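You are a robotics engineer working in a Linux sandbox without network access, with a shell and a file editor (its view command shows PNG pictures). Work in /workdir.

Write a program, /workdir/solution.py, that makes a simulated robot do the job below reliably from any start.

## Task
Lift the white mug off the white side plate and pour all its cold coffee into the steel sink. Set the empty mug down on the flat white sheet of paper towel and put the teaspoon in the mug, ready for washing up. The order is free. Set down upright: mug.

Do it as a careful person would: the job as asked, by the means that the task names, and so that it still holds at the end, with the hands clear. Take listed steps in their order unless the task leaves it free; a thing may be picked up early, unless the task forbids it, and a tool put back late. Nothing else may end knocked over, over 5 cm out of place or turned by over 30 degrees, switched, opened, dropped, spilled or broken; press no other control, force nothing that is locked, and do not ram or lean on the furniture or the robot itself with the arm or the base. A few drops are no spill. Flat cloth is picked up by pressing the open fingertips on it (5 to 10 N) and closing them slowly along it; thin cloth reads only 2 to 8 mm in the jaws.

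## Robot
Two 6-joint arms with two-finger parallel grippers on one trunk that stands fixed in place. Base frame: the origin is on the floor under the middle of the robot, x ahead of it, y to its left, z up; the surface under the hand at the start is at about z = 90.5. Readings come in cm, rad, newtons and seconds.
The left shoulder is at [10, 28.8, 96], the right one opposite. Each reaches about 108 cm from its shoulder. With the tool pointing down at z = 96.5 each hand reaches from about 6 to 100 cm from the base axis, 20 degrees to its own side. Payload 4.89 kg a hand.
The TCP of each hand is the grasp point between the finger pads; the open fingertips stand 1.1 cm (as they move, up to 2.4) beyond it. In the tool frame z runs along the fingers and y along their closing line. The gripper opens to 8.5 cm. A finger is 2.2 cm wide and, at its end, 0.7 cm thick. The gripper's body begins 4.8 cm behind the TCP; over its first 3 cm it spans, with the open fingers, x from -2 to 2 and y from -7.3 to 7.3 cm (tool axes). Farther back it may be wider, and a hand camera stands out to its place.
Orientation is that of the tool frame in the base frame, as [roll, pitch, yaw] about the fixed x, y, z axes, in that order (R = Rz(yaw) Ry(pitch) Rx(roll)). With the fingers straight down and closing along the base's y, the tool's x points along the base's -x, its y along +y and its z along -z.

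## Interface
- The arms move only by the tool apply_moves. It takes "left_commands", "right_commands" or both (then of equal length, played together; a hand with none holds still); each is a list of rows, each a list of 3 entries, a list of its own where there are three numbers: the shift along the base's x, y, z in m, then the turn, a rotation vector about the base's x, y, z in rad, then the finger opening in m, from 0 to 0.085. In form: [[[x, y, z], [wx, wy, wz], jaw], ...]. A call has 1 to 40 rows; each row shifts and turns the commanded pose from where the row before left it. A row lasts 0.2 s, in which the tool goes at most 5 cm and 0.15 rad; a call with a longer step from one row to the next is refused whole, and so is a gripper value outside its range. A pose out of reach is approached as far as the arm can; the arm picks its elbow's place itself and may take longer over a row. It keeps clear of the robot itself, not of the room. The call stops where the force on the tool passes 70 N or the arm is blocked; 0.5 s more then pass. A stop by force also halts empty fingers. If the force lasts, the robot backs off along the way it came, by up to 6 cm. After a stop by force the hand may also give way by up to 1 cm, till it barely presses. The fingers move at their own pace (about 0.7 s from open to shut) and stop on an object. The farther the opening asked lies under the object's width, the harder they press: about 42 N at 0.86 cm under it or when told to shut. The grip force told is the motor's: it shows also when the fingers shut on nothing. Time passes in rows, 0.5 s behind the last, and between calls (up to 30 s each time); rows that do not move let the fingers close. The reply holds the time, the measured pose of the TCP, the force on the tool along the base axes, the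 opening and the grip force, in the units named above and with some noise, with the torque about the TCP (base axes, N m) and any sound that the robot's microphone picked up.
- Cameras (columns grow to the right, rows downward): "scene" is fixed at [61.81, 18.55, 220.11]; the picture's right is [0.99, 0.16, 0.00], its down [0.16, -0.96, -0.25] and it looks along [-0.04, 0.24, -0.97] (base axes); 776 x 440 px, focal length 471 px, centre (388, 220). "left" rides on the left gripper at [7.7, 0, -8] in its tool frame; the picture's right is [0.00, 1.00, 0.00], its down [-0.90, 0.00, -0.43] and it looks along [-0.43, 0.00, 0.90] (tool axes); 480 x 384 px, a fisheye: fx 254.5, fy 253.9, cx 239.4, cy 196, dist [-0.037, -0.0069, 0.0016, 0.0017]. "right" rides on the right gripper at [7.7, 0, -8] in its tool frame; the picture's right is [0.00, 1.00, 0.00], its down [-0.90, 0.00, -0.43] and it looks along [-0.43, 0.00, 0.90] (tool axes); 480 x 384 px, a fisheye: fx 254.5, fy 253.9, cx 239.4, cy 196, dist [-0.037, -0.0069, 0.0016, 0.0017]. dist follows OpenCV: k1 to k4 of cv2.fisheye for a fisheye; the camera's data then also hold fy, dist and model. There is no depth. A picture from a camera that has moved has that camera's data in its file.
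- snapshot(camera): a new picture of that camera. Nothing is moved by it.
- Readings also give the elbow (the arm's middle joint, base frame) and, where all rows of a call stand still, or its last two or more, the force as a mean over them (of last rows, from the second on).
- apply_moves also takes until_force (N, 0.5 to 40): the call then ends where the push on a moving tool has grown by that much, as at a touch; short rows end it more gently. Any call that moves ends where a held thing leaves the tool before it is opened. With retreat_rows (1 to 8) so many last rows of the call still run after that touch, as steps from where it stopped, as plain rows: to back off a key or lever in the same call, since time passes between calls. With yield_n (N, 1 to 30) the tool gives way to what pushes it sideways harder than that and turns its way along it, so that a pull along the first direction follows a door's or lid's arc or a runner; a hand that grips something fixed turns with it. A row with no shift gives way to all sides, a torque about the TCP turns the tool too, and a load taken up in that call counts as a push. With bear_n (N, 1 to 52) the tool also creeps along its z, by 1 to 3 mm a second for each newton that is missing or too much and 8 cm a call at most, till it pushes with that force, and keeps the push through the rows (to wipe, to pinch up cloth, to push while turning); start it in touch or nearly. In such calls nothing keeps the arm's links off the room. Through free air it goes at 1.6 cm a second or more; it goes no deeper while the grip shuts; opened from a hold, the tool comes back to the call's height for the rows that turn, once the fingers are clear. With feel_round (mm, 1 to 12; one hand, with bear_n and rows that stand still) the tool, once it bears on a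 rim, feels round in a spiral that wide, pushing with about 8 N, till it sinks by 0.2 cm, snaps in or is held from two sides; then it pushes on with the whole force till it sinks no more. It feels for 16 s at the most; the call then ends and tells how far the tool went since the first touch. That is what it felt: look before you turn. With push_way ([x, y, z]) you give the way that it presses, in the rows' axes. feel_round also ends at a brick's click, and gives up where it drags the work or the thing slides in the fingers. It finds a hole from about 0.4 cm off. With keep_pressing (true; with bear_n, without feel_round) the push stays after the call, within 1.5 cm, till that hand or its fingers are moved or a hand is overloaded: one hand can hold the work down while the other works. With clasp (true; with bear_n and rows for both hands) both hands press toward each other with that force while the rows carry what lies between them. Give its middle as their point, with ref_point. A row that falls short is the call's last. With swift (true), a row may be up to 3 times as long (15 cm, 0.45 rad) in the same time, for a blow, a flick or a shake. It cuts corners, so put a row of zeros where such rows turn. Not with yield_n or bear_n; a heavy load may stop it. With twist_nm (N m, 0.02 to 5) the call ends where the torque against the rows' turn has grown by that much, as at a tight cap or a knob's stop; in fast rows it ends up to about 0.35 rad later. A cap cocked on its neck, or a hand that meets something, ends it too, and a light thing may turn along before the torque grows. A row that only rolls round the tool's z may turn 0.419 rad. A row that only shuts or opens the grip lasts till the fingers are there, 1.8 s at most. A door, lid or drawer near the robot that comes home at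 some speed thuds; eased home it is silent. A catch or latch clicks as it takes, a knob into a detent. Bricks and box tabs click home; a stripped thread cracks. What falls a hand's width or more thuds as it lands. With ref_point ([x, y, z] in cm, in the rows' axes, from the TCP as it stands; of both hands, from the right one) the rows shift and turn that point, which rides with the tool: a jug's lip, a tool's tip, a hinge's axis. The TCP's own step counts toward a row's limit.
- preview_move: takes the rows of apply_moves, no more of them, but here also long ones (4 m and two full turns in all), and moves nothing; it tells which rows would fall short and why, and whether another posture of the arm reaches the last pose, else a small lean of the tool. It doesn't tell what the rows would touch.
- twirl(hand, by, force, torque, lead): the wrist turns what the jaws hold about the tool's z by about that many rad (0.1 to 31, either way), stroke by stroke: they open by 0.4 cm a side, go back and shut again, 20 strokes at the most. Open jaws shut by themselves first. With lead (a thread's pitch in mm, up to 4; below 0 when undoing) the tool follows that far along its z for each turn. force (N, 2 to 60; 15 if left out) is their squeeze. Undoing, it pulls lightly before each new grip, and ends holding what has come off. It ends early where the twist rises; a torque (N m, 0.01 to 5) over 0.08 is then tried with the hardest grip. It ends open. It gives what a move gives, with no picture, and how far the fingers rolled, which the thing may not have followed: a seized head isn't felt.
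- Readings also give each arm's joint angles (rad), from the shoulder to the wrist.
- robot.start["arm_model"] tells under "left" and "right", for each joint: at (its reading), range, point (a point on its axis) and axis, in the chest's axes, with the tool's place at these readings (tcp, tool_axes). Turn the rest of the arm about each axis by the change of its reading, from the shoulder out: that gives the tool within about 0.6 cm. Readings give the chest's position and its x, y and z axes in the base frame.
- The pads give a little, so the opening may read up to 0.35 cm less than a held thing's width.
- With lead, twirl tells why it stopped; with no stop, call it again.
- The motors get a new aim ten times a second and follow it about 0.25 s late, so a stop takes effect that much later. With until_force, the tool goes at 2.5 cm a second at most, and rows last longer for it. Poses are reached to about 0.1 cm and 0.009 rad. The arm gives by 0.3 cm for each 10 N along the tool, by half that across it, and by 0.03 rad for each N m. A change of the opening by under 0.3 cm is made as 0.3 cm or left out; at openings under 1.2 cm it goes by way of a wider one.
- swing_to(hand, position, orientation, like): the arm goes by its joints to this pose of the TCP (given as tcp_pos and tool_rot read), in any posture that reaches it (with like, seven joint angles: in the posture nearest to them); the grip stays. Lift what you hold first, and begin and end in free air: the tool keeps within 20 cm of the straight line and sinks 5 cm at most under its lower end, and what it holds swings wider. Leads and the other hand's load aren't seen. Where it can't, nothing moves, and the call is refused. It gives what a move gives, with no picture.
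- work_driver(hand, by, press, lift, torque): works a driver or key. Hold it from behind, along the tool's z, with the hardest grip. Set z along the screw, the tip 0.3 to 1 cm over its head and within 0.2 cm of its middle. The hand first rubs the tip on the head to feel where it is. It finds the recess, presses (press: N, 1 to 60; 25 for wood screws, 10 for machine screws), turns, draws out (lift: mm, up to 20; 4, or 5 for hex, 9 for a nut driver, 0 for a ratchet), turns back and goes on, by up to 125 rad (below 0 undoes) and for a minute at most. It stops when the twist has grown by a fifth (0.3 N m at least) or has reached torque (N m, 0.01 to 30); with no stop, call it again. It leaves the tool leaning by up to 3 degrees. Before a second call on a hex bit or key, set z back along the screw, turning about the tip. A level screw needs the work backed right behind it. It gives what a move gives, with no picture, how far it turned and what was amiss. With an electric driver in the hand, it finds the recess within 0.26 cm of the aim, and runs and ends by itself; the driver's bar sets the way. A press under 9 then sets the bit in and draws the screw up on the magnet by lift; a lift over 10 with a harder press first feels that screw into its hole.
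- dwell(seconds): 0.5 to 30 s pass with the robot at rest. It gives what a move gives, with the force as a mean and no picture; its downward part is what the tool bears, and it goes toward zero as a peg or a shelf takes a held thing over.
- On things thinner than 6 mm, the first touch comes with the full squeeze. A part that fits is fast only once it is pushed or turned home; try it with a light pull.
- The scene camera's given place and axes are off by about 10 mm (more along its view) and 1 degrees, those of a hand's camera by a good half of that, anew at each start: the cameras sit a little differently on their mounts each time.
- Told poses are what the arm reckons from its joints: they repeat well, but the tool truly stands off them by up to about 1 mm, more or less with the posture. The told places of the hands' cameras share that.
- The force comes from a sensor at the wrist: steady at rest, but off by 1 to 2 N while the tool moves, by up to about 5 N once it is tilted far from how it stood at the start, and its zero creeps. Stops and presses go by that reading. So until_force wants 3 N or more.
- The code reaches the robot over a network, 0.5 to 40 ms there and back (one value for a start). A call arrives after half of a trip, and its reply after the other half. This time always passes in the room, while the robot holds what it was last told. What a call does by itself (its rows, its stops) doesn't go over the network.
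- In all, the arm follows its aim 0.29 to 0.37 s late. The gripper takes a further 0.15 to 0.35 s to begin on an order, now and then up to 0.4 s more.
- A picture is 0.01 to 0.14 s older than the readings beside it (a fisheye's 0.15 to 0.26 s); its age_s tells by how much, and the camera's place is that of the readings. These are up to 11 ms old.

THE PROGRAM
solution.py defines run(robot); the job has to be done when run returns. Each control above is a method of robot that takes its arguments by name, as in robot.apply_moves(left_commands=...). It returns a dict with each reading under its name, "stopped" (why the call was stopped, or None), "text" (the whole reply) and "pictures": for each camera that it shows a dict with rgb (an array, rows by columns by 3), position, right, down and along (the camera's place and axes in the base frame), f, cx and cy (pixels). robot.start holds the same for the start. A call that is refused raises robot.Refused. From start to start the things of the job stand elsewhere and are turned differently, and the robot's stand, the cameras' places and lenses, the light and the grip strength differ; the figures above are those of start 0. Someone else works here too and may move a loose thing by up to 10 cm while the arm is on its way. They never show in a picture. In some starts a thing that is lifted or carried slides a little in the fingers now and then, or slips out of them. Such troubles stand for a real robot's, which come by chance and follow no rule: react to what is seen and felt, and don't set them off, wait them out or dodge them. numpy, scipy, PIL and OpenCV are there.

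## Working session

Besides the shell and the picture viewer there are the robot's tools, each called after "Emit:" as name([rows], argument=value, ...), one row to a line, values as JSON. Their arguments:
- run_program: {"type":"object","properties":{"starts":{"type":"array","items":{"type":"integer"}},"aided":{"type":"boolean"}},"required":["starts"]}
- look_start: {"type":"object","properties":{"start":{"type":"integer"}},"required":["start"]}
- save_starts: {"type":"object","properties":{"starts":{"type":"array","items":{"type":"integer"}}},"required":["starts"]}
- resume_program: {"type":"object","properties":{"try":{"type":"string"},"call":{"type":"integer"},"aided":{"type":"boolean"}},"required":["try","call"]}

Start 0 reads:
time_s: 0.0
left_tcp_pos: [31.23, 35.68, 132.43]
left_tool_rot: [3.141, -0.002, -3.14]
left_contact_force: [0.0, 0.0, 0.0]
left_torque: [0.0, 0.0, 0.0]
left_gripper_width: 8.52
left_grasp_force: 0.0
left_joint angles: [-0.295, -0.476, 0.0, 1.424, 0.946, 1.571, -0.295]
left_elbow: [-12.5, 35.69, 133.81]
right_tcp_pos: [43.92, -43.61, 127.57]
right_tool_rot: [3.142, 0.0, -3.141]
right_contact_force: [0.0, 0.0, 0.0]
right_torque: [0.0, 0.0, 0.0]
right_gripper_width: 8.52
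right_grasp_force: 0.0
right_joint angles: [-0.403, -0.258, 0.0, 1.445, 1.187, 1.571, -0.403]
right_elbow: [-3.7, -37.09, 137.1]
chest position: [0.0, 0.01, 96.01]
chest axes: [[1.0, 0.0002, 0.0], [-0.0002, 1.0, 0.0], [0.0, 0.0, 1.0]]
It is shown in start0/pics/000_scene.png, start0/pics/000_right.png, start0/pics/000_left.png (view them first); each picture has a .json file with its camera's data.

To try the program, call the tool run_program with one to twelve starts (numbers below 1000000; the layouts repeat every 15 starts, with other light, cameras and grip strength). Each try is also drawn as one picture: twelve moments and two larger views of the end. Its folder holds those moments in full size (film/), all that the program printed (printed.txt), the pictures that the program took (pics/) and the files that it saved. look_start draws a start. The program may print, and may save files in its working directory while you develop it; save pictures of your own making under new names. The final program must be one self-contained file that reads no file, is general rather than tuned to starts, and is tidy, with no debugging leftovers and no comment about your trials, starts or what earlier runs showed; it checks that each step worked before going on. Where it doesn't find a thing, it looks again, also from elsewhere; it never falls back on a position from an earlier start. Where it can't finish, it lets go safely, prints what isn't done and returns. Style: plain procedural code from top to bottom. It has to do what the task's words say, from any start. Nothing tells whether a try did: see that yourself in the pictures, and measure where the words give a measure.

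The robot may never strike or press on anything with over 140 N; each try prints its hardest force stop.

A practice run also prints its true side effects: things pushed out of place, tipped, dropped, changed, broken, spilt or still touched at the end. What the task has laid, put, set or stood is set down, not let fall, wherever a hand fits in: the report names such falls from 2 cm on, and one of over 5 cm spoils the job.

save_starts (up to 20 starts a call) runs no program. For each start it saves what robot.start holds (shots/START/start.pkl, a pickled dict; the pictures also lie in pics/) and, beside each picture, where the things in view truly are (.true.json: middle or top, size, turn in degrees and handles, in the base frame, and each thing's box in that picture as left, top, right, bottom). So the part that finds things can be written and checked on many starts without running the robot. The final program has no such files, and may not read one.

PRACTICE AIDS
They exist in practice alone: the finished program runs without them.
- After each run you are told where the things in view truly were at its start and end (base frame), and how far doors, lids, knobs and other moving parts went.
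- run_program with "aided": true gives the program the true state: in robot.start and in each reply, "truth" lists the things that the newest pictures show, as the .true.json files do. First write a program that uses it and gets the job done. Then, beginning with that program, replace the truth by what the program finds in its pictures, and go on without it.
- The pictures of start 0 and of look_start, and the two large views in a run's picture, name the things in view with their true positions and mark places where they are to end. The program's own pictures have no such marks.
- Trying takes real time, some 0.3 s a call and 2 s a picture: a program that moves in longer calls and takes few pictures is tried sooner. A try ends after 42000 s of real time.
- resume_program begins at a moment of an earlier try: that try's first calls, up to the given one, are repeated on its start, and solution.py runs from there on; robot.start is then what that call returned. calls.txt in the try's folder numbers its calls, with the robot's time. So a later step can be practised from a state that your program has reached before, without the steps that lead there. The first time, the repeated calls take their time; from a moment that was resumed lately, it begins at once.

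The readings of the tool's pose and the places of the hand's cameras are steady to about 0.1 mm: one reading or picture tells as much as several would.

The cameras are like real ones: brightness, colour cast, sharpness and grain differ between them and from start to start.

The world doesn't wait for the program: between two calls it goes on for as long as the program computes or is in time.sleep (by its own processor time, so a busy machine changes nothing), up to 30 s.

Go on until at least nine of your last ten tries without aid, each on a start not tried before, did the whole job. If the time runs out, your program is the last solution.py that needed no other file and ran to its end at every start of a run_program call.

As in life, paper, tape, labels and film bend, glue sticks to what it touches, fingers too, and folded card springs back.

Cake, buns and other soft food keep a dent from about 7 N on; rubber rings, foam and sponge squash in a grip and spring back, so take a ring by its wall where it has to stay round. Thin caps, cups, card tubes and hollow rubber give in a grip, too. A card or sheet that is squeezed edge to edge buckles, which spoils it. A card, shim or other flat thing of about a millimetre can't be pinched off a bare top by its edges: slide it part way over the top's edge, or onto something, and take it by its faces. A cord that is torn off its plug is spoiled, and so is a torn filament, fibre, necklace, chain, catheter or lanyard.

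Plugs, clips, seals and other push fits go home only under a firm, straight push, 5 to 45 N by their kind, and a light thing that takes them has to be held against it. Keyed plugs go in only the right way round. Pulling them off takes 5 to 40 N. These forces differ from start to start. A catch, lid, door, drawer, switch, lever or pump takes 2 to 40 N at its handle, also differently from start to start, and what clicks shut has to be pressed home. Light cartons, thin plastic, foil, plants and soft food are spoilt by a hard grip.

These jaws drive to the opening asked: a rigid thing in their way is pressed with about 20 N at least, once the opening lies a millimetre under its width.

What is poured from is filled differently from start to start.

```bash
cd /workdir; ls -laR . | head -50; cat start0/pics/*.json; nproc; free -g; python3 -c "import cv2, scipy, numpy; print(cv2.__version__, scipy.__version__, numpy.__version__)"; pip list 2>/dev/null
```

```text
.:
total 16
drwxr-xr-x  4 agent agent 4096 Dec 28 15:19 .
drwxr-xr-x 22 root  root  4096 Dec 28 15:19 ..
drwxr-xr-x  2 agent agent 4096 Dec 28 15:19 pics
drwxr-xr-x  3 agent agent 4096 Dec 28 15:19 start0

./pics:
total 8
drwxr-xr-x 2 agent agent 4096 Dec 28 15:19 .
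drwxr-xr-x 4 agent agent 4096 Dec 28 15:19 ..

./start0:
total 12
drwxr-xr-x 3 agent agent 4096 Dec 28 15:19 .
drwxr-xr-x 4 agent agent 4096 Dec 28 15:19 ..
drwxr-xr-x 2 agent agent 4096 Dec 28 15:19 pics

./start0/pics:
total 1076
drwxr-xr-x 2 agent agent   4096 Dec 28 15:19 .
drwxr-xr-x 3 agent agent   4096 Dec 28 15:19 ..
-rw-r--r-- 1 agent agent    267 Jan  1  1970 000_left.json
-rw-r--r-- 1 agent agent 270383 Jan  1  1970 000_left.png
-rw-r--r-- 1 agent agent    271 Jan  1  1970 000_right.json
-rw-r--r-- 1 agent agent 279524 Jan  1  1970 000_right.png
-rw-r--r-- 1 agent agent    192 Jan  1  1970 000_scene.json
-rw-r--r-- 1 agent agent 521704 Jan  1  1970 000_scene.png
{"position": [23.52, 35.68, 140.54], "right": [-0.0006, 1.0, 0.0007], "down": [0.9037, 0.0003, 0.428], "along": [0.428, 0.0008, -0.9037], "f": 254.5, "cx": 239.4, "cy": 196.0, "fy": 253.9, "dist": [-0.037, -0.0069, 0.0016, 0.0017], "model": "fisheye", "age_s": 0.162}{"position": [36.15, -43.57, 135.62], "right": [0.0007, 1.0, -0.0004], "down": [0.9036, -0.0005, 0.4285], "along": [0.4285, -0.0006, -0.9036], "f": 254.5, "cx": 239.4, "cy": 196.0, "fy": 253.9, "dist": [-0.037, -0.0069, 0.0016, 0.0017], "model": "fisheye", "age_s": 0.23}{"position": [61.81, 18.55, 220.11], "right": [0.9868, 0.162, 0.0], "down": [0.157, -0.9565, -0.246], "along": [-0.0398, 0.2428, -0.9693], "f": 471.1, "cx": 388.0, "cy": 220.0, "age_s": 0.104}2
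               total        used        free      shared  buff/cache   available
Mem:               3           0           3           0           0           3
Swap:              0           0           0
4.12.0 1.16.1 2.3.5
```

View /workdir/start0/pics/000_scene.png

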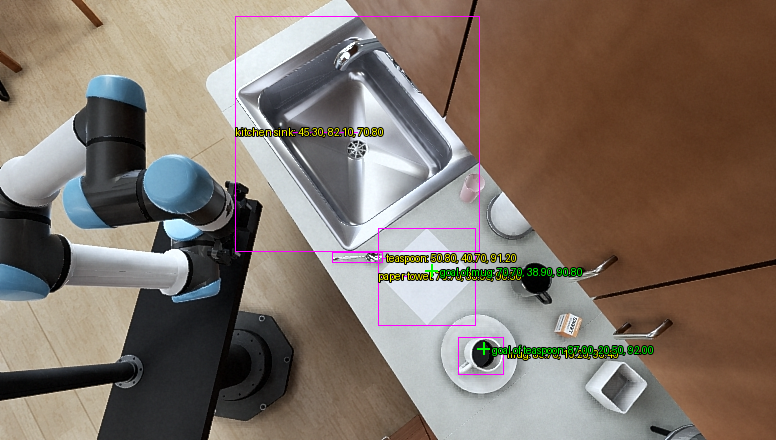

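View /workdir/start0/pics/000_left.png

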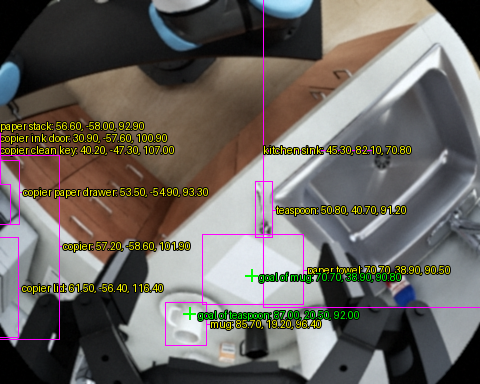

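View /workdir/start0/pics/000_right.png

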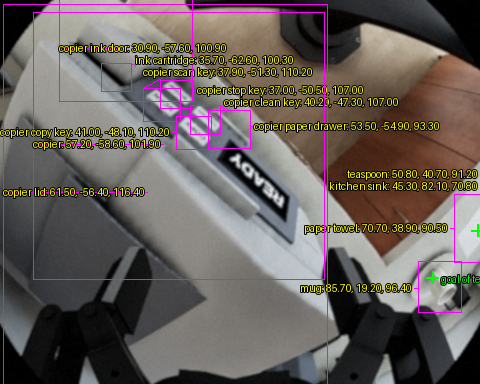

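Emit:
save_starts(starts=[0,1,2,3,4,5,6,7,8,9,10,11,12,13,14])

```text
shots/0: start.pkl, pics/000_scene.true.json, pics/000_right.true.json, pics/000_left.true.json
shots/1: start.pkl, pics/000_scene.true.json, pics/000_right.true.json, pics/000_left.true.json
shots/2: start.pkl, pics/000_scene.true.json, pics/000_right.true.json, pics/000_left.true.json
shots/3: start.pkl, pics/000_scene.true.json, pics/000_right.true.json, pics/000_left.true.json
shots/4: start.pkl, pics/000_scene.true.json, pics/000_right.true.json, pics/000_left.true.json
shots/5: start.pkl, pics/000_scene.true.json, pics/000_right.true.json, pics/000_left.true.json
shots/6: start.pkl, pics/000_scene.true.json, pics/000_right.true.json, pics/000_left.true.json
shots/7: start.pkl, pics/000_scene.true.json, pics/000_right.true.json, pics/000_left.true.json
shots/8: start.pkl, pics/000_scene.true.json, pics/000_right.true.json, pics/000_left.true.json
shots/9: start.pkl, pics/000_scene.true.json, pics/000_right.true.json, pics/000_left.true.json
shots/10: start.pkl, pics/000_scene.true.json, pics/000_right.true.json, pics/000_left.true.json
shots/11: start.pkl, pics/000_scene.true.json, pics/000_right.true.json, pics/000_left.true.json
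shots/12: start.pkl, pics/000_scene.true.json, pics/000_right.true.json, pics/000_left.true.json
shots/13: start.pkl, pics/000_scene.true.json, pics/000_right.true.json, pics/000_left.true.json
shots/14: start.pkl, pics/000_scene.true.json, pics/000_right.true.json, pics/000_left.true.json
```

```bash
cd /workdir; ls -R shots/0; cat shots/0/pics/000_scene.true.json; echo; python3 -c "
import pickle
d=pickle.load(open('shots/0/start.pkl','rb'))
for k,v in d.items():
    if k=='pictures':
        for c,p in v.items(): print(c,{a:(b.shape if hasattr(b,'shape') and b.ndim>1 else b) for a,b in p.items()})
    else: print(k,repr(v))
"
```

```text
shots/0:
pics
start.pkl

shots/0/pics:
000_left.json
000_left.png
000_left.true.json
000_right.json
000_right.png
000_right.true.json
000_scene.json
000_scene.png
000_scene.true.json
{"time_s": 0.0, "things": [{"name": "mug", "centre": [85.7, 19.2, 96.4], "size": [11.7, 7.8, 10.5], "yaw": -135.0, "tilt": 0, "foot_top_z": [91.1, 101.6], "handles": [[82.0, 15.6, 97.1]], "box": [458, 337, 503, 374]}, {"name": "kitchen sink", "centre": [45.3, 82.1, 70.8], "size": [54.4, 48.2, 39.8], "yaw": -45.0, "tilt": 0, "foot_top_z": [50.9, 90.7], "box": [235, 16, 479, 251]}, {"name": "paper towel", "centre": [70.7, 38.9, 90.5], "corners": [[72.6, 25.6, 90.5], [84.0, 40.8, 90.5], [68.8, 52.2, 90.5], [57.4, 37.0, 90.5]], "top_z": 90.5, "own_corners": [[68.8, 52.2, 90.5], [57.4, 37.0, 90.5], [72.6, 25.6, 90.5], [84.0, 40.8, 90.5]], "lies_open": 1.0, "box": [378, 228, 475, 325]}, {"name": "teaspoon", "centre": [50.8, 40.7, 91.2], "size": [14.0, 2.9, 1.4], "yaw": 11.0, "tilt": 0, "foot_top_z": [90.5, 91.9], "handles": [[48.9, 40.3, 91.2]], "box": [332, 252, 382, 262]}, {"name": "copier copy key", "centre": [41.0, -48.1, 110.2], "handles": [[40.9, -47.9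, 110.3]], "moves": "slides", "axis": [0.66, -0.66, -0.34], "now": -0.0, "shut_open": [0.0, 0.2]}, {"name": "copier scan key", "centre": [37.9, -51.3, 110.2], "handles": [[37.7, -51.1, 110.3]], "moves": "slides", "axis": [0.66, -0.66, -0.34], "now": -0.0, "shut_open": [0.0, 0.2]}, {"name": "copier clean key", "centre": [40.2, -47.3, 107.0], "handles": [[40.1, -47.1, 107.1]], "moves": "slides", "axis": [0.66, -0.66, -0.34], "now": -0.0, "shut_open": [0.0, 0.2]}, {"name": "copier stop key", "centre": [37.0, -50.5, 107.0], "handles": [[36.9, -50.3, 107.1]], "moves": "slides", "axis": [0.66, -0.66, -0.34], "now": -0.0, "shut_open": [0.0, 0.2]}, {"name": "copier lid", "centre": [61.5, -56.4, 116.4], "handles": [[44.2, -45.6, 114.9]], "moves": "turns", "axis": [0.71, 0.71, 0.0], "pivot": [71.4, -72.8, 113.8], "now": -0.0, "shut_open": [0.0, 43.0]}, {"name": "copier ink door", "centre": [30.9, -57.6, 100.9], "handles": [[32.0, -52.7, 104.0]], "moves": "turns", "axis": [0.0, 0.0, 1.0], "pivot": [25.8, -60.3, 95.5], "now": 0.0, "shut_open": [0.0, 105.0]}, {"name": "copier", "centre": [57.2, -58.6, 101.9], "size": [47.0, 41.3, 22.8], "yaw": -135.0, "tilt": 0, "foot_top_z": [90.5, 113.3]}, {"name": "ink cartridge", "centre": [35.7, -62.6, 100.3], "size": [2.8, 8.0, 7.5], "yaw": -135.0, "tilt": 0, "foot_top_z": [96.5, 104.0]}, {"name": "copier paper drawer", "centre": [53.5, -54.9, 93.3], "handles": [[43.3, -44.7, 95.0]], "moves": "slides", "axis": [-0.71, 0.71, 0.0], "now": 0.0, "shut_open": [0.0, 28.0]}, {"name": "paper stack", "centre": [56.6, -58.0, 92.9], "size": [21.6, 27.9, 1.1], "yaw": -135.0, "tilt": 0, "foot_top_z": [92.4, 93.5]}]}
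stopped None
text 'time_s: 0.0\nleft_tcp_pos: [31.23, 35.68, 132.43]\nleft_tool_rot: [3.141, -0.002, -3.14]\nleft_contact_force: [0.0, 0.0, 0.0]\nleft_torque: [0.0, 0.0, 0.0]\nleft_gripper_width: 8.52\nleft_grasp_force: 0.0\nleft_joint angles: [-0.295, -0.476, 0.0, 1.424, 0.946, 1.571, -0.295]\nleft_elbow: [-12.5, 35.69, 133.81]\nright_tcp_pos: [43.92, -43.61, 127.57]\nright_tool_rot: [3.142, 0.0, -3.141]\nright_contact_force: [0.0, 0.0, 0.0]\nright_torque: [0.0, 0.0, 0.0]\nright_gripper_width: 8.52\nright_grasp_force: 0.0\nright_joint angles: [-0.403, -0.258, 0.0, 1.445, 1.187, 1.571, -0.403]\nright_elbow: [-3.7, -37.09, 137.1]\nchest position: [0.0, 0.01, 96.01]\nchest axes: [[1.0, 0.0002, 0.0], [-0.0002, 1.0, 0.0], [0.0, 0.0, 1.0]]'
time_s 0.0
left_tcp_pos [31.23, 35.68, 132.43]
left_tool_rot [3.141, -0.002, -3.14]
left_contact_force [0.0, 0.0, 0.0]
left_torque [0.0, 0.0, 0.0]
left_gripper_width 8.52
left_grasp_force 0.0
left_joint angles [-0.295, -0.476, 0.0, 1.424, 0.946, 1.571, -0.295]
left_elbow [-12.5, 35.69, 133.81]
right_tcp_pos [43.92, -43.61, 127.57]
right_tool_rot [3.142, 0.0, -3.141]
right_contact_force [0.0, 0.0, 0.0]
right_torque [0.0, 0.0, 0.0]
right_gripper_width 8.52
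right_grasp_force 0.0
right_joint angles [-0.403, -0.258, 0.0, 1.445, 1.187, 1.571, -0.403]
right_elbow [-3.7, -37.09, 137.1]
chest position [0.0, 0.01, 96.01]
chest axes [[1.0, 0.0002, 0.0], [-0.0002, 1.0, 0.0], [0.0, 0.0, 1.0]]
scene {'position': array([ 61.81,  18.55, 220.11]), 'right': array([0.9868, 0.162 , 0.    ]), 'down': array([ 0.157 , -0.9565, -0.246 ]), 'along': array([-0.0398,  0.2428, -0.9693]), 'f': 471.1, 'cx': 388.0, 'cy': 220.0, 'age_s': 0.104, 'rgb': (440, 776, 3)}
right {'position': array([ 36.15, -43.57, 135.62]), 'right': array([ 7.e-04,  1.e+00, -4.e-04]), 'down': array([ 9.036e-01, -5.000e-04,  4.285e-01]), 'along': array([ 4.285e-01, -6.000e-04, -9.036e-01]), 'f': 254.5, 'cx': 239.4, 'cy': 196.0, 'fy': 253.9, 'dist': array([-0.037 , -0.0069,  0.0016,  0.0017]), 'model': 'fisheye', 'age_s': 0.23, 'rgb': (384, 480, 3)}
left {'position': array([ 23.52,  35.68, 140.54]), 'right': array([-6.e-04,  1.e+00,  7.e-04]), 'down': array([9.037e-01, 3.000e-04, 4.280e-01]), 'along': array([ 4.280e-01,  8.000e-04, -9.037e-01]), 'f': 254.5, 'cx': 239.4, 'cy': 196.0, 'fy': 253.9, 'dist': array([-0.037 , -0.0069,  0.0016,  0.0017]), 'model': 'fisheye', 'age_s': 0.162, 'rgb': (384, 480, 3)}
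arm_model {'left': {'at': [-0.29496, -0.47682, 0.0, 1.42454, 0.94684, 1.57149, -0.29426], 'range': [[-2.96706, 2.96706], [-1.65806, 1.95477], [0.0, 0.0], [0.03491, 2.86234], [-1.15192, 4.76475], [-2.96706, 2.96706], [-3.05433, 3.05433]], 'point': [[6.0, 42.0, 0.0], [10.01, 28.8, 0.0], [10.01, 28.8, 0.0], [-12.46, 35.66, 37.76], [18.0, 44.92, 60.63], [21.69, 32.76, 60.63], [31.25, 35.68, 50.63]], 'axis': [[0.0, 0.0, -1.0], [-0.2908, 0.9568, 0.0], [0.0, 0.0, 0.0], [-0.2908, 0.9568, 0.0], [0.2908, -0.9568, 0.0], [0.9568, 0.2908, -0.0009], [0.0011, -0.0004, 1.0]], 'slides': [False, False, False, False, False, False, False], 'tcp': [31.24, 35.68, 36.42], 'tool_axes': [[-1.0, -0.0007, 0.0011], [-0.0007, 1.0, 0.0004], [-0.0011, 0.0004, -1.0]]}, 'right': {'at': [-0.40369, -0.25796, 0.0, 1.44478, 1.1863, 1.57115, -0.403], 'range': [[-2.96706, 2.96706], [-1.65806, 1.95477], [0.0, 0.0], [0.03491, 2.86234], [-1.15192, 4.76475], [-2.96706, 2.96706], [-3.05433, 3.05433]], 'point': [[6.0, -42.0, 0.0], [11.42, -29.31, 0.0], [11.42, -29.31, 0.0], [-3.7, -37.1, 41.09], [29.73, -51.37, 55.78], [34.72, -39.69, 55.78], [43.91, -43.62, 45.78]], 'axis': [[0.0, 0.0, 1.0], [0.3928, 0.9196, 0.0], [0.0, 0.0, 0.0], [0.3928, 0.9196, 0.0], [-0.3928, -0.9196, 0.0], [-0.9196, 0.3928, 0.0005], [-0.0007, -0.0002, -1.0]], 'slides': [False, False, False, False, False, False, False], 'tcp': [43.9, -43.62, 31.57], 'tool_axes': [[-1.0, 0.0006, 0.0007], [0.0006, 1.0, -0.0002], [-0.0007, -0.0002, -1.0]]}}
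```

```bash
cd /workdir; mkdir -p dev; cat > dev/mont.py <<'E'
import cv2,numpy as np,sys
def mont(ims,cols):
    h=max(i.shape[0] for i in ims);w=max(i.shape[1] for i in ims)
    rows=(len(ims)+cols-1)//cols
    o=np.zeros((rows*h,cols*w,3),np.uint8)
    for k,i in enumerate(ims):
        o[k//cols*h:k//cols*h+i.shape[0],k%cols*w:k%cols*w+i.shape[1]]=i
    return o
if __name__=='__main__':
    for a,rng in enumerate([range(0,6),range(6,12),range(12,15)]):
        ims=[]
        for s in rng:
            i=cv2.imread(f'shots/{s}/pics/000_scene.png');cv2.putText(i,str(s),(5,25),0,0.9,(0,0,255),2);ims.append(i)
        cv2.imwrite(f'dev/m{a}.png',mont(ims,2))
E
python3 dev/mont.py
```

```text
(no output)
```

View /workdir/dev/m0.png

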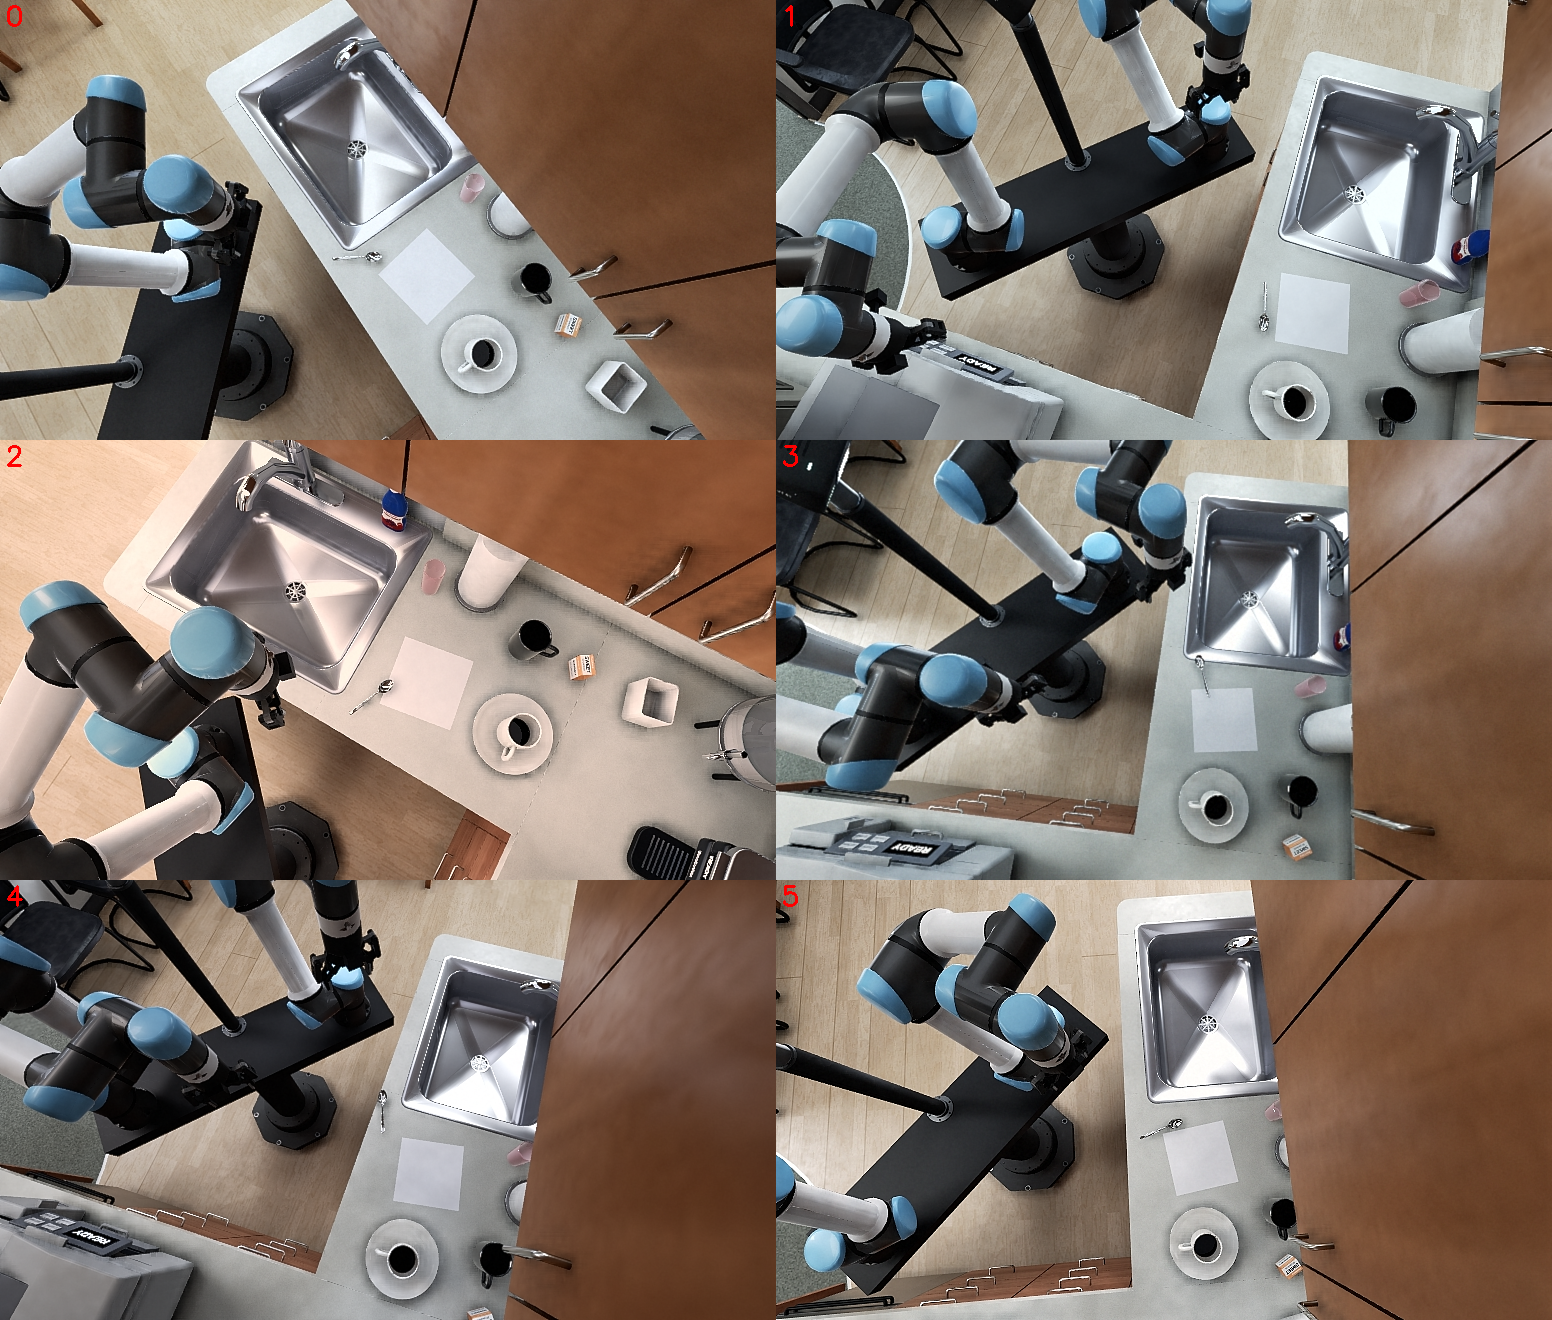

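View /workdir/dev/m1.png

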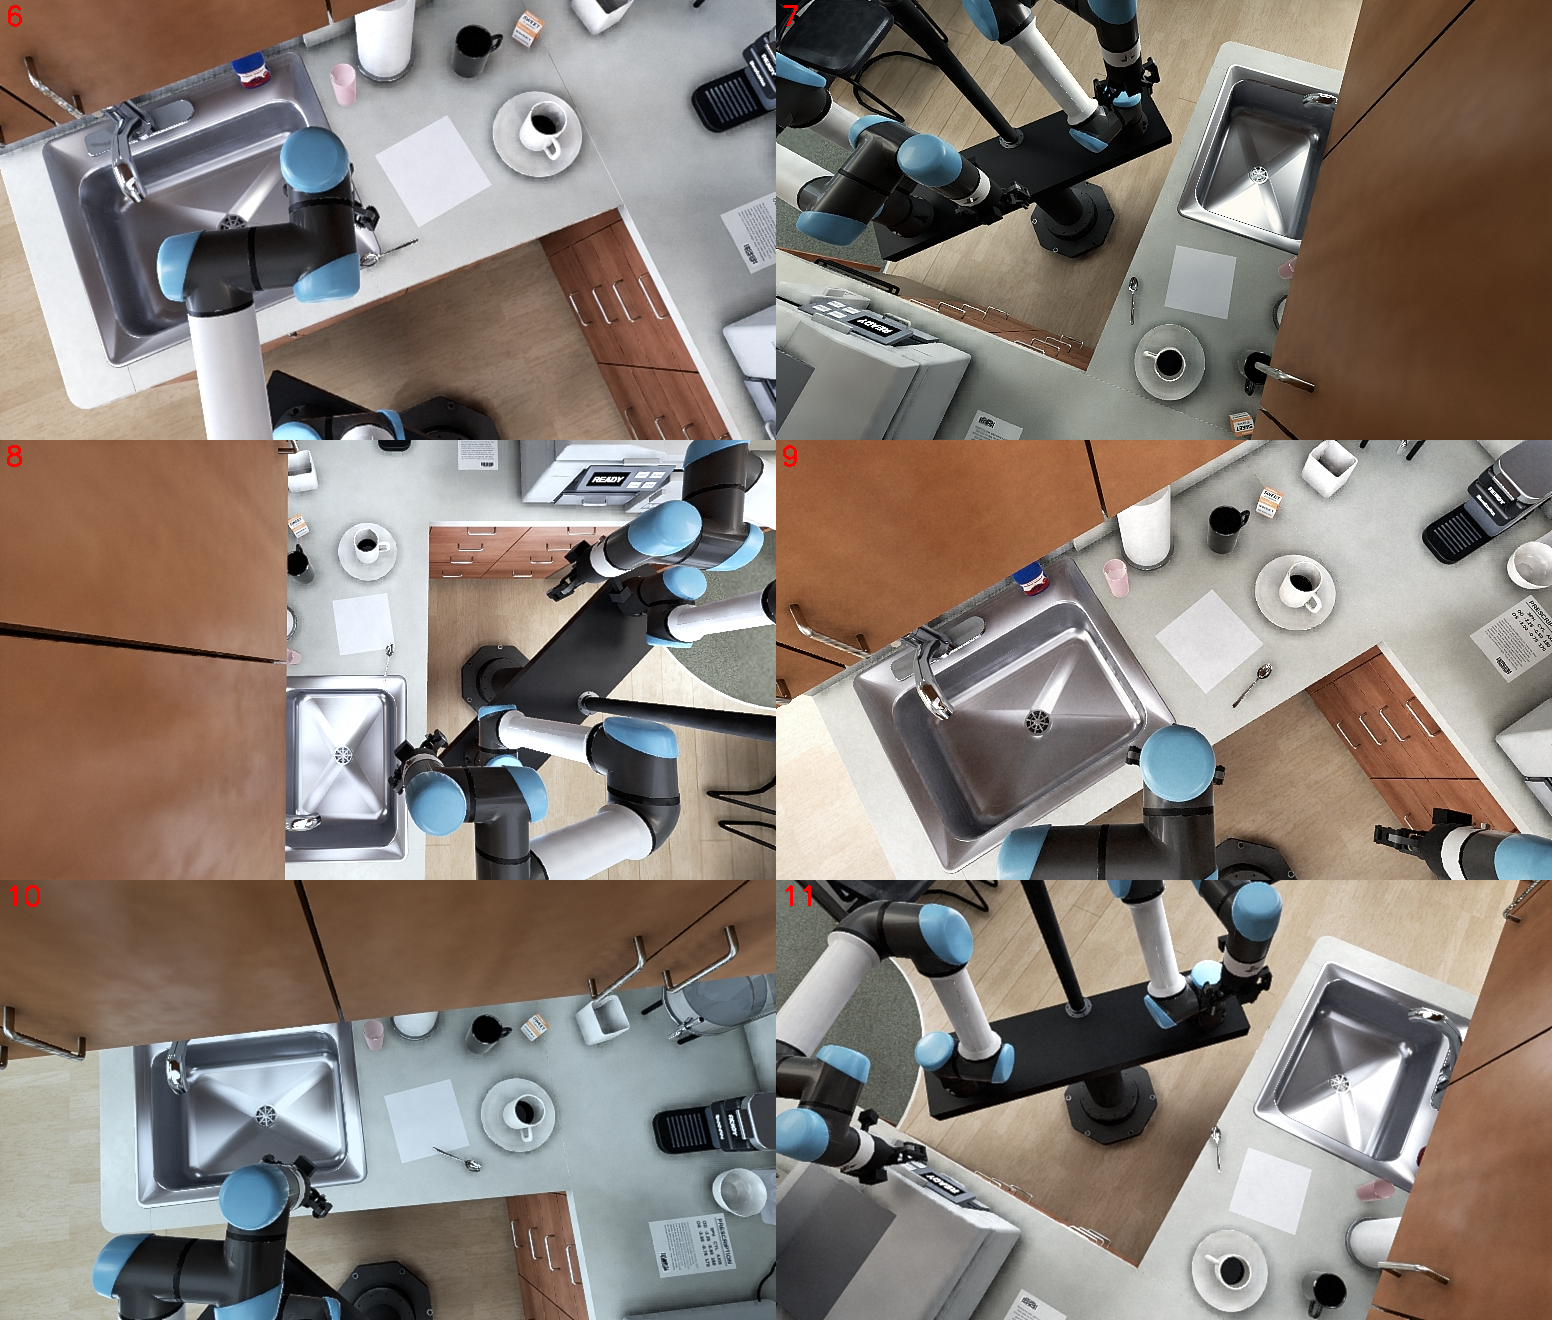

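View /workdir/dev/m2.png

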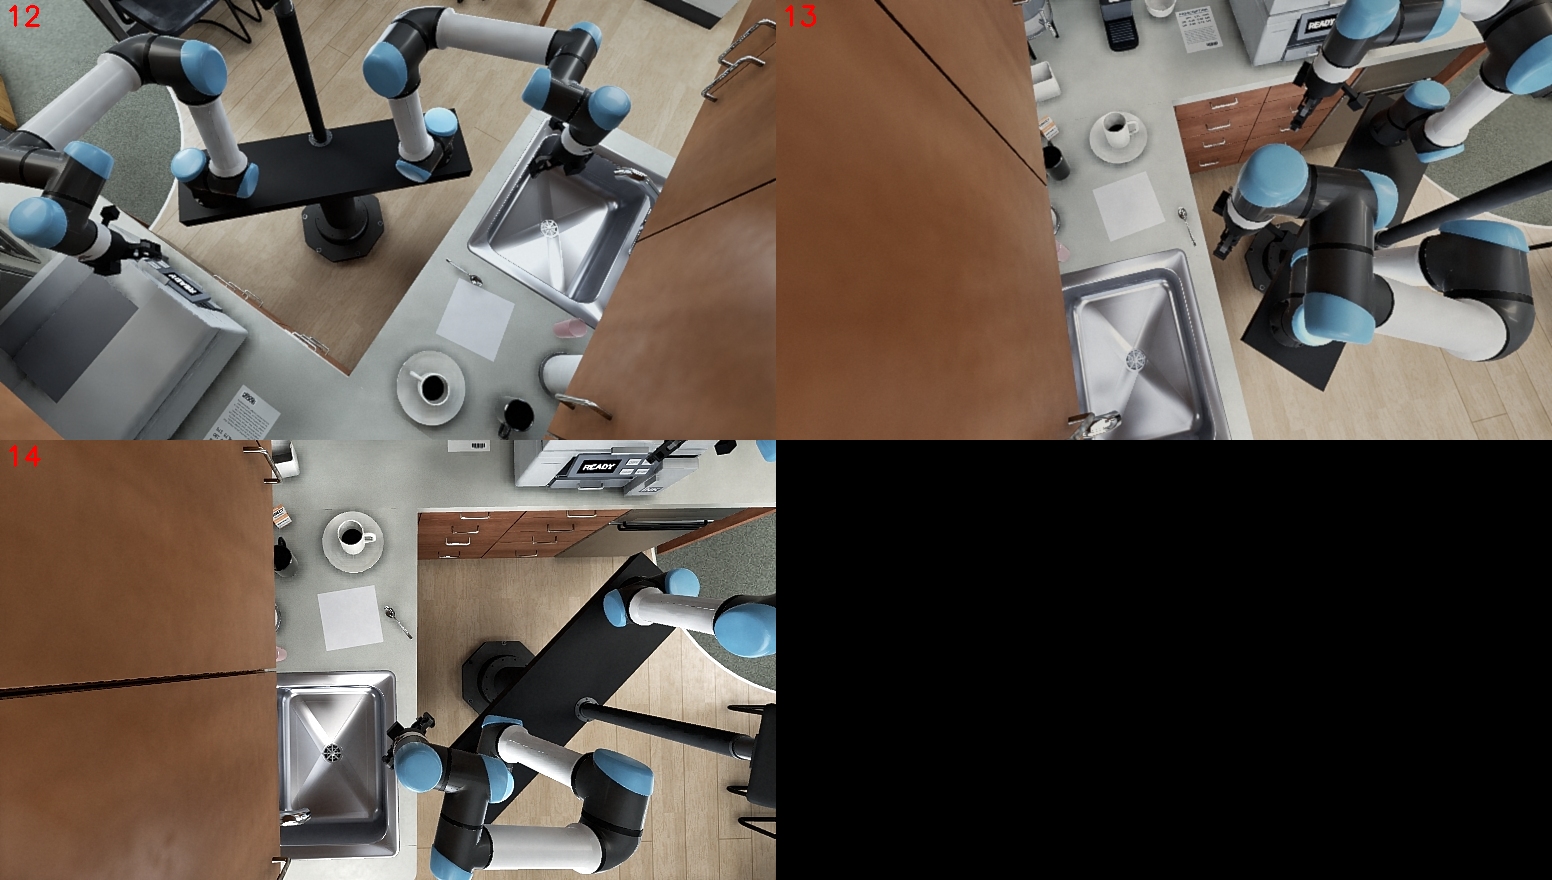

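```bash
cd /workdir; python3 -c "
import pickle,json
for s in range(15):
    d=pickle.load(open(f'shots/{s}/start.pkl','rb'))
    th={}
    for c in ['left','right','scene']:
        for t in json.load(open(f'shots/{s}/pics/000_{c}.true.json'))['things']: th[t['name']]=t
    print('==',s,d['left_tcp_pos'],d['right_tcp_pos'],d['chest position'],d['pictures']['scene']['position'],d['pictures']['scene']['f'])
    for n,t in th.items():
        if 'copier' in n or 'ink' == n[:3] or n=='paper stack': continue
        print('  ',{k:v for k,v in t.items() if k not in('box','own_corners','tilt')})
"
```

```text
== 0 [31.23, 35.68, 132.43] [43.92, -43.61, 127.57] [0.0, 0.01, 96.01] [ 61.81  18.55 220.11] 471.1
   {'name': 'mug', 'centre': [85.7, 19.2, 96.4], 'size': [11.7, 7.8, 10.5], 'yaw': -135.0, 'foot_top_z': [91.1, 101.6], 'handles': [[82.0, 15.6, 97.1]]}
   {'name': 'kitchen sink', 'centre': [45.3, 82.1, 70.8], 'size': [54.4, 48.2, 39.8], 'yaw': -45.0, 'foot_top_z': [50.9, 90.7]}
   {'name': 'paper towel', 'centre': [70.7, 38.9, 90.5], 'corners': [[72.6, 25.6, 90.5], [84.0, 40.8, 90.5], [68.8, 52.2, 90.5], [57.4, 37.0, 90.5]], 'top_z': 90.5, 'lies_open': 1.0}
   {'name': 'teaspoon', 'centre': [50.8, 40.7, 91.2], 'size': [14.0, 2.9, 1.4], 'yaw': 11.0, 'foot_top_z': [90.5, 91.9], 'handles': [[48.9, 40.3, 91.2]]}
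== 1 [22.11, 31.96, 128.24] [43.34, -44.6, 126.45] [-0.01, -0.0, 95.99] [ 73.47  -3.84 214.8 ] 449.9
   {'name': 'mug', 'centre': [85.7, 19.2, 96.4], 'size': [11.7, 7.8, 10.5], 'yaw': -135.0, 'foot_top_z': [91.1, 101.6], 'handles': [[82.0, 15.6, 97.1]]}
   {'name': 'kitchen sink', 'centre': [45.3, 82.1, 70.8], 'size': [54.4, 48.2, 39.8], 'yaw': -45.0, 'foot_top_z': [50.9, 90.7]}
   {'name': 'paper towel', 'centre': [70.7, 38.9, 90.5], 'corners': [[72.6, 25.6, 90.5], [84.0, 40.8, 90.5], [68.8, 52.2, 90.5], [57.4, 37.0, 90.5]], 'top_z': 90.5, 'lies_open': 1.0}
   {'name': 'teaspoon', 'centre': [63.4, 27.9, 91.2], 'size': [14.0, 2.9, 1.4], 'yaw': -34.0, 'foot_top_z': [90.5, 91.9], 'handles': [[61.7, 28.9, 91.2]]}
== 2 [35.86, 43.09, 130.56] [38.71, 2.1, 126.15] [-0.01, 0.01, 96.0] [ 48.6   26.8  204.23] 451.6
   {'name': 'mug', 'centre': [82.1, 22.7, 96.4], 'size': [11.7, 7.8, 10.5], 'yaw': -135.0, 'foot_top_z': [91.1, 101.6], 'handles': [[78.5, 19.1, 97.1]]}
   {'name': 'kitchen sink', 'centre': [41.8, 85.6, 70.8], 'size': [54.4, 48.2, 39.8], 'yaw': -45.0, 'foot_top_z': [50.9, 90.7]}
   {'name': 'paper towel', 'centre': [67.2, 42.4, 90.5], 'corners': [[69.0, 29.1, 90.5], [80.5, 44.3, 90.5], [65.3, 55.7, 90.5], [53.9, 40.6, 90.5]], 'top_z': 90.5, 'lies_open': 1.0}
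   {'name': 'teaspoon', 'centre': [52.3, 42.6, 91.2], 'size': [14.0, 2.9, 1.4], 'yaw': 21.0, 'foot_top_z': [90.5, 91.9], 'handles': [[50.5, 41.9, 91.2]]}
== 3 [37.37, 41.81, 123.99] [38.8, 0.43, 120.85] [-0.0, 0.01, 96.0] [ 67.16  18.72 201.27] 358.1
   {'name': 'mug', 'centre': [85.7, 19.2, 96.4], 'size': [11.7, 7.8, 10.5], 'yaw': -135.0, 'foot_top_z': [91.1, 101.6], 'handles': [[82.0, 15.6, 97.1]]}
   {'name': 'kitchen sink', 'centre': [45.3, 82.1, 70.8], 'size': [54.4, 48.2, 39.8], 'yaw': -45.0, 'foot_top_z': [50.9, 90.7]}
   {'name': 'paper towel', 'centre': [70.7, 38.9, 90.5], 'corners': [[72.6, 25.6, 90.5], [84.0, 40.8, 90.5], [68.8, 52.2, 90.5], [57.4, 37.0, 90.5]], 'top_z': 90.5, 'lies_open': 1.0}
   {'name': 'teaspoon', 'centre': [56.4, 42.7, 91.2], 'size': [14.0, 2.9, 1.4], 'yaw': 155.0, 'foot_top_z': [90.4, 92.0], 'handles': [[58.2, 41.9, 91.2]]}
== 4 [32.44, 34.59, 133.48] [38.78, -0.28, 120.8] [0.01, 0.0, 96.0] [ 81.65  17.64 197.98] 357.2
   {'name': 'mug', 'centre': [89.2, 15.7, 96.4], 'size': [11.7, 7.8, 10.5], 'yaw': -135.0, 'foot_top_z': [91.1, 101.6], 'handles': [[85.6, 12.0, 97.1]]}
   {'name': 'kitchen sink', 'centre': [48.9, 78.6, 70.8], 'size': [54.4, 48.2, 39.8], 'yaw': -45.0, 'foot_top_z': [50.9, 90.7]}
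   {'name': 'paper towel', 'centre': [74.2, 35.4, 90.5], 'corners': [[76.1, 22.1, 90.5], [87.5, 37.2, 90.5], [72.4, 48.7, 90.5], [60.9, 33.5, 90.5]], 'top_z': 90.5, 'lies_open': 1.0}
   {'name': 'teaspoon', 'centre': [50.8, 32.1, 91.2], 'size': [14.0, 2.9, 1.4], 'yaw': 152.0, 'foot_top_z': [90.5, 91.9], 'handles': [[52.5, 31.2, 91.2]]}
== 5 [32.77, 34.23, 133.85] [43.39, -44.04, 125.93] [-0.02, -0.01, 96.01] [ 62.22  29.37 220.71] 428.6
   {'name': 'mug', 'centre': [82.1, 22.7, 96.4], 'size': [11.7, 7.8, 10.5], 'yaw': -135.0, 'foot_top_z': [91.1, 101.6], 'handles': [[78.5, 19.1, 97.1]]}
   {'name': 'kitchen sink', 'centre': [41.8, 85.6, 70.8], 'size': [54.4, 48.2, 39.8], 'yaw': -45.0, 'foot_top_z': [50.9, 90.7]}
   {'name': 'paper towel', 'centre': [67.2, 42.4, 90.5], 'corners': [[69.0, 29.1, 90.5], [80.5, 44.3, 90.5], [65.3, 55.7, 90.5], [53.9, 40.6, 90.5]], 'top_z': 90.5, 'lies_open': 1.0}
   {'name': 'teaspoon', 'centre': [52.7, 41.2, 91.2], 'size': [14.0, 2.9, 1.4], 'yaw': 62.0, 'foot_top_z': [90.5, 91.9], 'handles': [[51.8, 39.5, 91.2]]}
== 6 [47.46, 49.6, 127.19] [44.42, -43.24, 123.7] [-0.01, 0.0, 96.02] [ 32.07  34.37 219.85] 604.4
   {'name': 'mug', 'centre': [85.7, 19.2, 96.4], 'size': [11.7, 7.8, 10.5], 'yaw': -135.0, 'foot_top_z': [91.1, 101.6], 'handles': [[82.0, 15.6, 97.1]]}
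   {'name': 'kitchen sink', 'centre': [45.3, 82.1, 70.8], 'size': [54.4, 48.2, 39.8], 'yaw': -45.0, 'foot_top_z': [50.9, 90.7]}
   {'name': 'paper towel', 'centre': [70.7, 38.9, 90.5], 'corners': [[72.6, 25.6, 90.5], [84.0, 40.8, 90.5], [68.8, 52.2, 90.5], [57.4, 37.0, 90.5]], 'top_z': 90.5, 'lies_open': 1.0}
   {'name': 'teaspoon', 'centre': [49.8, 41.0, 91.2], 'size': [14.0, 2.9, 1.4], 'yaw': 136.0, 'foot_top_z': [90.5, 91.9], 'handles': [[51.2, 39.6, 91.2]]}
== 7 [28.24, 38.1, 127.81] [38.76, 1.0, 120.81] [-0.01, 0.01, 96.01] [ 77.34  24.59 198.73] 353.2
   {'name': 'mug', 'centre': [85.7, 19.2, 96.4], 'size': [11.7, 7.8, 10.5], 'yaw': -135.0, 'foot_top_z': [91.1, 101.6], 'handles': [[82.0, 15.6, 97.1]]}
   {'name': 'kitchen sink', 'centre': [45.3, 82.1, 70.8], 'size': [54.4, 48.2, 39.8], 'yaw': -45.0, 'foot_top_z': [50.9, 90.7]}
   {'name': 'paper towel', 'centre': [70.7, 38.9, 90.5], 'corners': [[72.6, 25.6, 90.5], [84.0, 40.8, 90.5], [68.8, 52.2, 90.5], [57.4, 37.0, 90.5]], 'top_z': 90.5, 'lies_open': 1.0}
   {'name': 'teaspoon', 'centre': [67.2, 17.8, 91.2], 'size': [14.0, 2.9, 1.4], 'yaw': 153.0, 'foot_top_z': [90.5, 91.9], 'handles': [[68.9, 17.0, 91.2]]}
== 8 [36.61, 53.97, 129.43] [38.79, 0.39, 125.94] [-0.01, -0.01, 95.99] [ 54.39  46.83 203.67] 326.1
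   {'name': 'mug', 'centre': [85.7, 19.2, 96.4], 'size': [11.7, 7.8, 10.5], 'yaw': -135.0, 'foot_top_z': [91.1, 101.6], 'handles': [[82.0, 15.6, 97.1]]}
   {'name': 'kitchen sink', 'centre': [45.3, 82.1, 70.8], 'size': [54.4, 48.2, 39.8], 'yaw': -45.0, 'foot_top_z': [50.9, 90.7]}
   {'name': 'paper towel', 'centre': [70.7, 38.9, 90.5], 'corners': [[72.6, 25.6, 90.5], [84.0, 40.8, 90.5], [68.8, 52.2, 90.5], [57.4, 37.0, 90.5]], 'top_z': 90.5, 'lies_open': 1.0}
   {'name': 'teaspoon', 'centre': [55.4, 42.7, 91.2], 'size': [14.0, 2.9, 1.4], 'yaw': -55.0, 'foot_top_z': [90.5, 91.9], 'handles': [[54.3, 44.3, 91.2]]}
== 9 [41.86, 37.32, 127.66] [38.75, -0.82, 126.11] [-0.01, -0.01, 96.01] [ 40.45  38.63 204.65] 484.4
   {'name': 'mug', 'centre': [89.2, 15.7, 96.4], 'size': [11.7, 7.8, 10.5], 'yaw': -135.0, 'foot_top_z': [91.1, 101.6], 'handles': [[85.6, 12.0, 97.1]]}
   {'name': 'kitchen sink', 'centre': [48.9, 78.6, 70.8], 'size': [54.4, 48.2, 39.8], 'yaw': -45.0, 'foot_top_z': [50.9, 90.7]}
   {'name': 'paper towel', 'centre': [74.2, 35.4, 90.5], 'corners': [[76.1, 22.1, 90.5], [87.5, 37.2, 90.5], [72.4, 48.7, 90.5], [60.9, 33.5, 90.5]], 'top_z': 90.5, 'lies_open': 1.0}
   {'name': 'teaspoon', 'centre': [65.1, 23.1, 91.2], 'size': [14.0, 2.9, 1.4], 'yaw': -30.0, 'foot_top_z': [90.5, 91.9], 'handles': [[63.4, 24.1, 91.2]]}
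== 10 [41.97, 50.21, 123.79] [38.39, 5.63, 127.9] [-0.0, 0.0, 96.0] [ 53.92  39.42 203.8 ] 410.6
   {'name': 'mug', 'centre': [85.7, 19.2, 96.4], 'size': [11.7, 7.8, 10.5], 'yaw': -135.0, 'foot_top_z': [91.1, 101.6], 'handles': [[82.0, 15.6, 97.1]]}
   {'name': 'kitchen sink', 'centre': [45.3, 82.1, 70.8], 'size': [54.4, 48.2, 39.8], 'yaw': -45.0, 'foot_top_z': [50.9, 90.7]}
   {'name': 'paper towel', 'centre': [70.7, 38.9, 90.5], 'corners': [[72.6, 25.6, 90.5], [84.0, 40.8, 90.5], [68.8, 52.2, 90.5], [57.4, 37.0, 90.5]], 'top_z': 90.5, 'lies_open': 1.0}
   {'name': 'teaspoon', 'centre': [67.5, 26.3, 91.2], 'size': [14.0, 2.9, 1.4], 'yaw': -78.0, 'foot_top_z': [90.1, 92.3], 'handles': [[67.0, 28.2, 91.2]]}
== 11 [32.63, 34.4, 131.71] [43.66, -43.91, 120.89] [-0.01, -0.0, 96.0] [ 76.3    6.98 214.36] 432.6
   {'name': 'mug', 'centre': [85.7, 19.2, 96.4], 'size': [11.7, 7.8, 10.5], 'yaw': -135.0, 'foot_top_z': [91.1, 101.6], 'handles': [[82.0, 15.6, 97.1]]}
   {'name': 'kitchen sink', 'centre': [45.3, 82.1, 70.8], 'size': [54.4, 48.2, 39.8], 'yaw': -45.0, 'foot_top_z': [50.9, 90.7]}
   {'name': 'paper towel', 'centre': [70.7, 38.9, 90.5], 'corners': [[72.6, 25.6, 90.5], [84.0, 40.8, 90.5], [68.8, 52.2, 90.5], [57.4, 37.0, 90.5]], 'top_z': 90.5, 'lies_open': 1.0}
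   {'name': 'teaspoon', 'centre': [55.5, 28.2, 91.2], 'size': [14.0, 2.9, 1.4], 'yaw': 167.0, 'foot_top_z': [90.5, 91.9], 'handles': [[57.4, 27.8, 91.2]]}
== 12 [40.02, 59.64, 124.5] [44.13, -43.4, 126.09] [0.01, -0.01, 96.0] [ 75.25   8.58 215.52] 394.9
   {'name': 'mug', 'centre': [85.7, 19.2, 96.4], 'size': [11.7, 7.8, 10.5], 'yaw': -135.0, 'foot_top_z': [91.1, 101.6], 'handles': [[82.0, 15.6, 97.1]]}
   {'name': 'kitchen sink', 'centre': [45.3, 82.1, 70.8], 'size': [54.4, 48.2, 39.8], 'yaw': -45.0, 'foot_top_z': [50.9, 90.7]}
   {'name': 'paper towel', 'centre': [70.7, 38.9, 90.5], 'corners': [[72.6, 25.6, 90.5], [84.0, 40.8, 90.5], [68.8, 52.2, 90.5], [57.4, 37.0, 90.5]], 'top_z': 90.5, 'lies_open': 1.0}
   {'name': 'teaspoon', 'centre': [55.9, 38.9, 91.2], 'size': [14.0, 2.9, 1.4], 'yaw': 40.0, 'foot_top_z': [90.5, 91.9], 'handles': [[54.4, 37.6, 91.2]]}
== 13 [38.29, 40.95, 130.79] [38.32, 6.09, 127.47] [0.01, -0.01, 95.99] [ 40.59  63.32 199.  ] 346.3
   {'name': 'mug', 'centre': [85.7, 19.2, 96.4], 'size': [11.7, 7.8, 10.5], 'yaw': -135.0, 'foot_top_z': [91.1, 101.6], 'handles': [[82.0, 15.6, 97.1]]}
   {'name': 'kitchen sink', 'centre': [45.3, 82.1, 70.8], 'size': [54.4, 48.2, 39.8], 'yaw': -45.0, 'foot_top_z': [50.9, 90.7]}
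   {'name': 'paper towel', 'centre': [70.7, 38.9, 90.5], 'corners': [[72.6, 25.6, 90.5], [84.0, 40.8, 90.5], [68.8, 52.2, 90.5], [57.4, 37.0, 90.5]], 'top_z': 90.5, 'lies_open': 1.0}
   {'name': 'teaspoon', 'centre': [50.3, 34.9, 91.2], 'size': [14.0, 2.9, 1.4], 'yaw': -38.0, 'foot_top_z': [90.5, 91.9], 'handles': [[48.8, 36.1, 91.2]]}
== 14 [40.57, 47.11, 127.08] [43.67, -46.05, 127.05] [-0.01, -0.01, 96.01] [ 57.03  37.67 219.46] 389.2
   {'name': 'mug', 'centre': [89.2, 15.7, 96.4], 'size': [11.7, 7.8, 10.5], 'yaw': -135.0, 'foot_top_z': [91.1, 101.6], 'handles': [[85.6, 12.0, 97.1]]}
   {'name': 'kitchen sink', 'centre': [48.9, 78.6, 70.8], 'size': [54.4, 48.2, 39.8], 'yaw': -45.0, 'foot_top_z': [50.9, 90.7]}
   {'name': 'paper towel', 'centre': [74.2, 35.4, 90.5], 'corners': [[76.1, 22.1, 90.5], [87.5, 37.2, 90.5], [72.4, 48.7, 90.5], [60.9, 33.5, 90.5]], 'top_z': 90.5, 'lies_open': 1.0}
   {'name': 'teaspoon', 'centre': [61.7, 25.6, 91.2], 'size': [14.0, 2.9, 1.4], 'yaw': -6.0, 'foot_top_z': [90.5, 91.9], 'handles': [[59.7, 25.8, 91.2]]}
```

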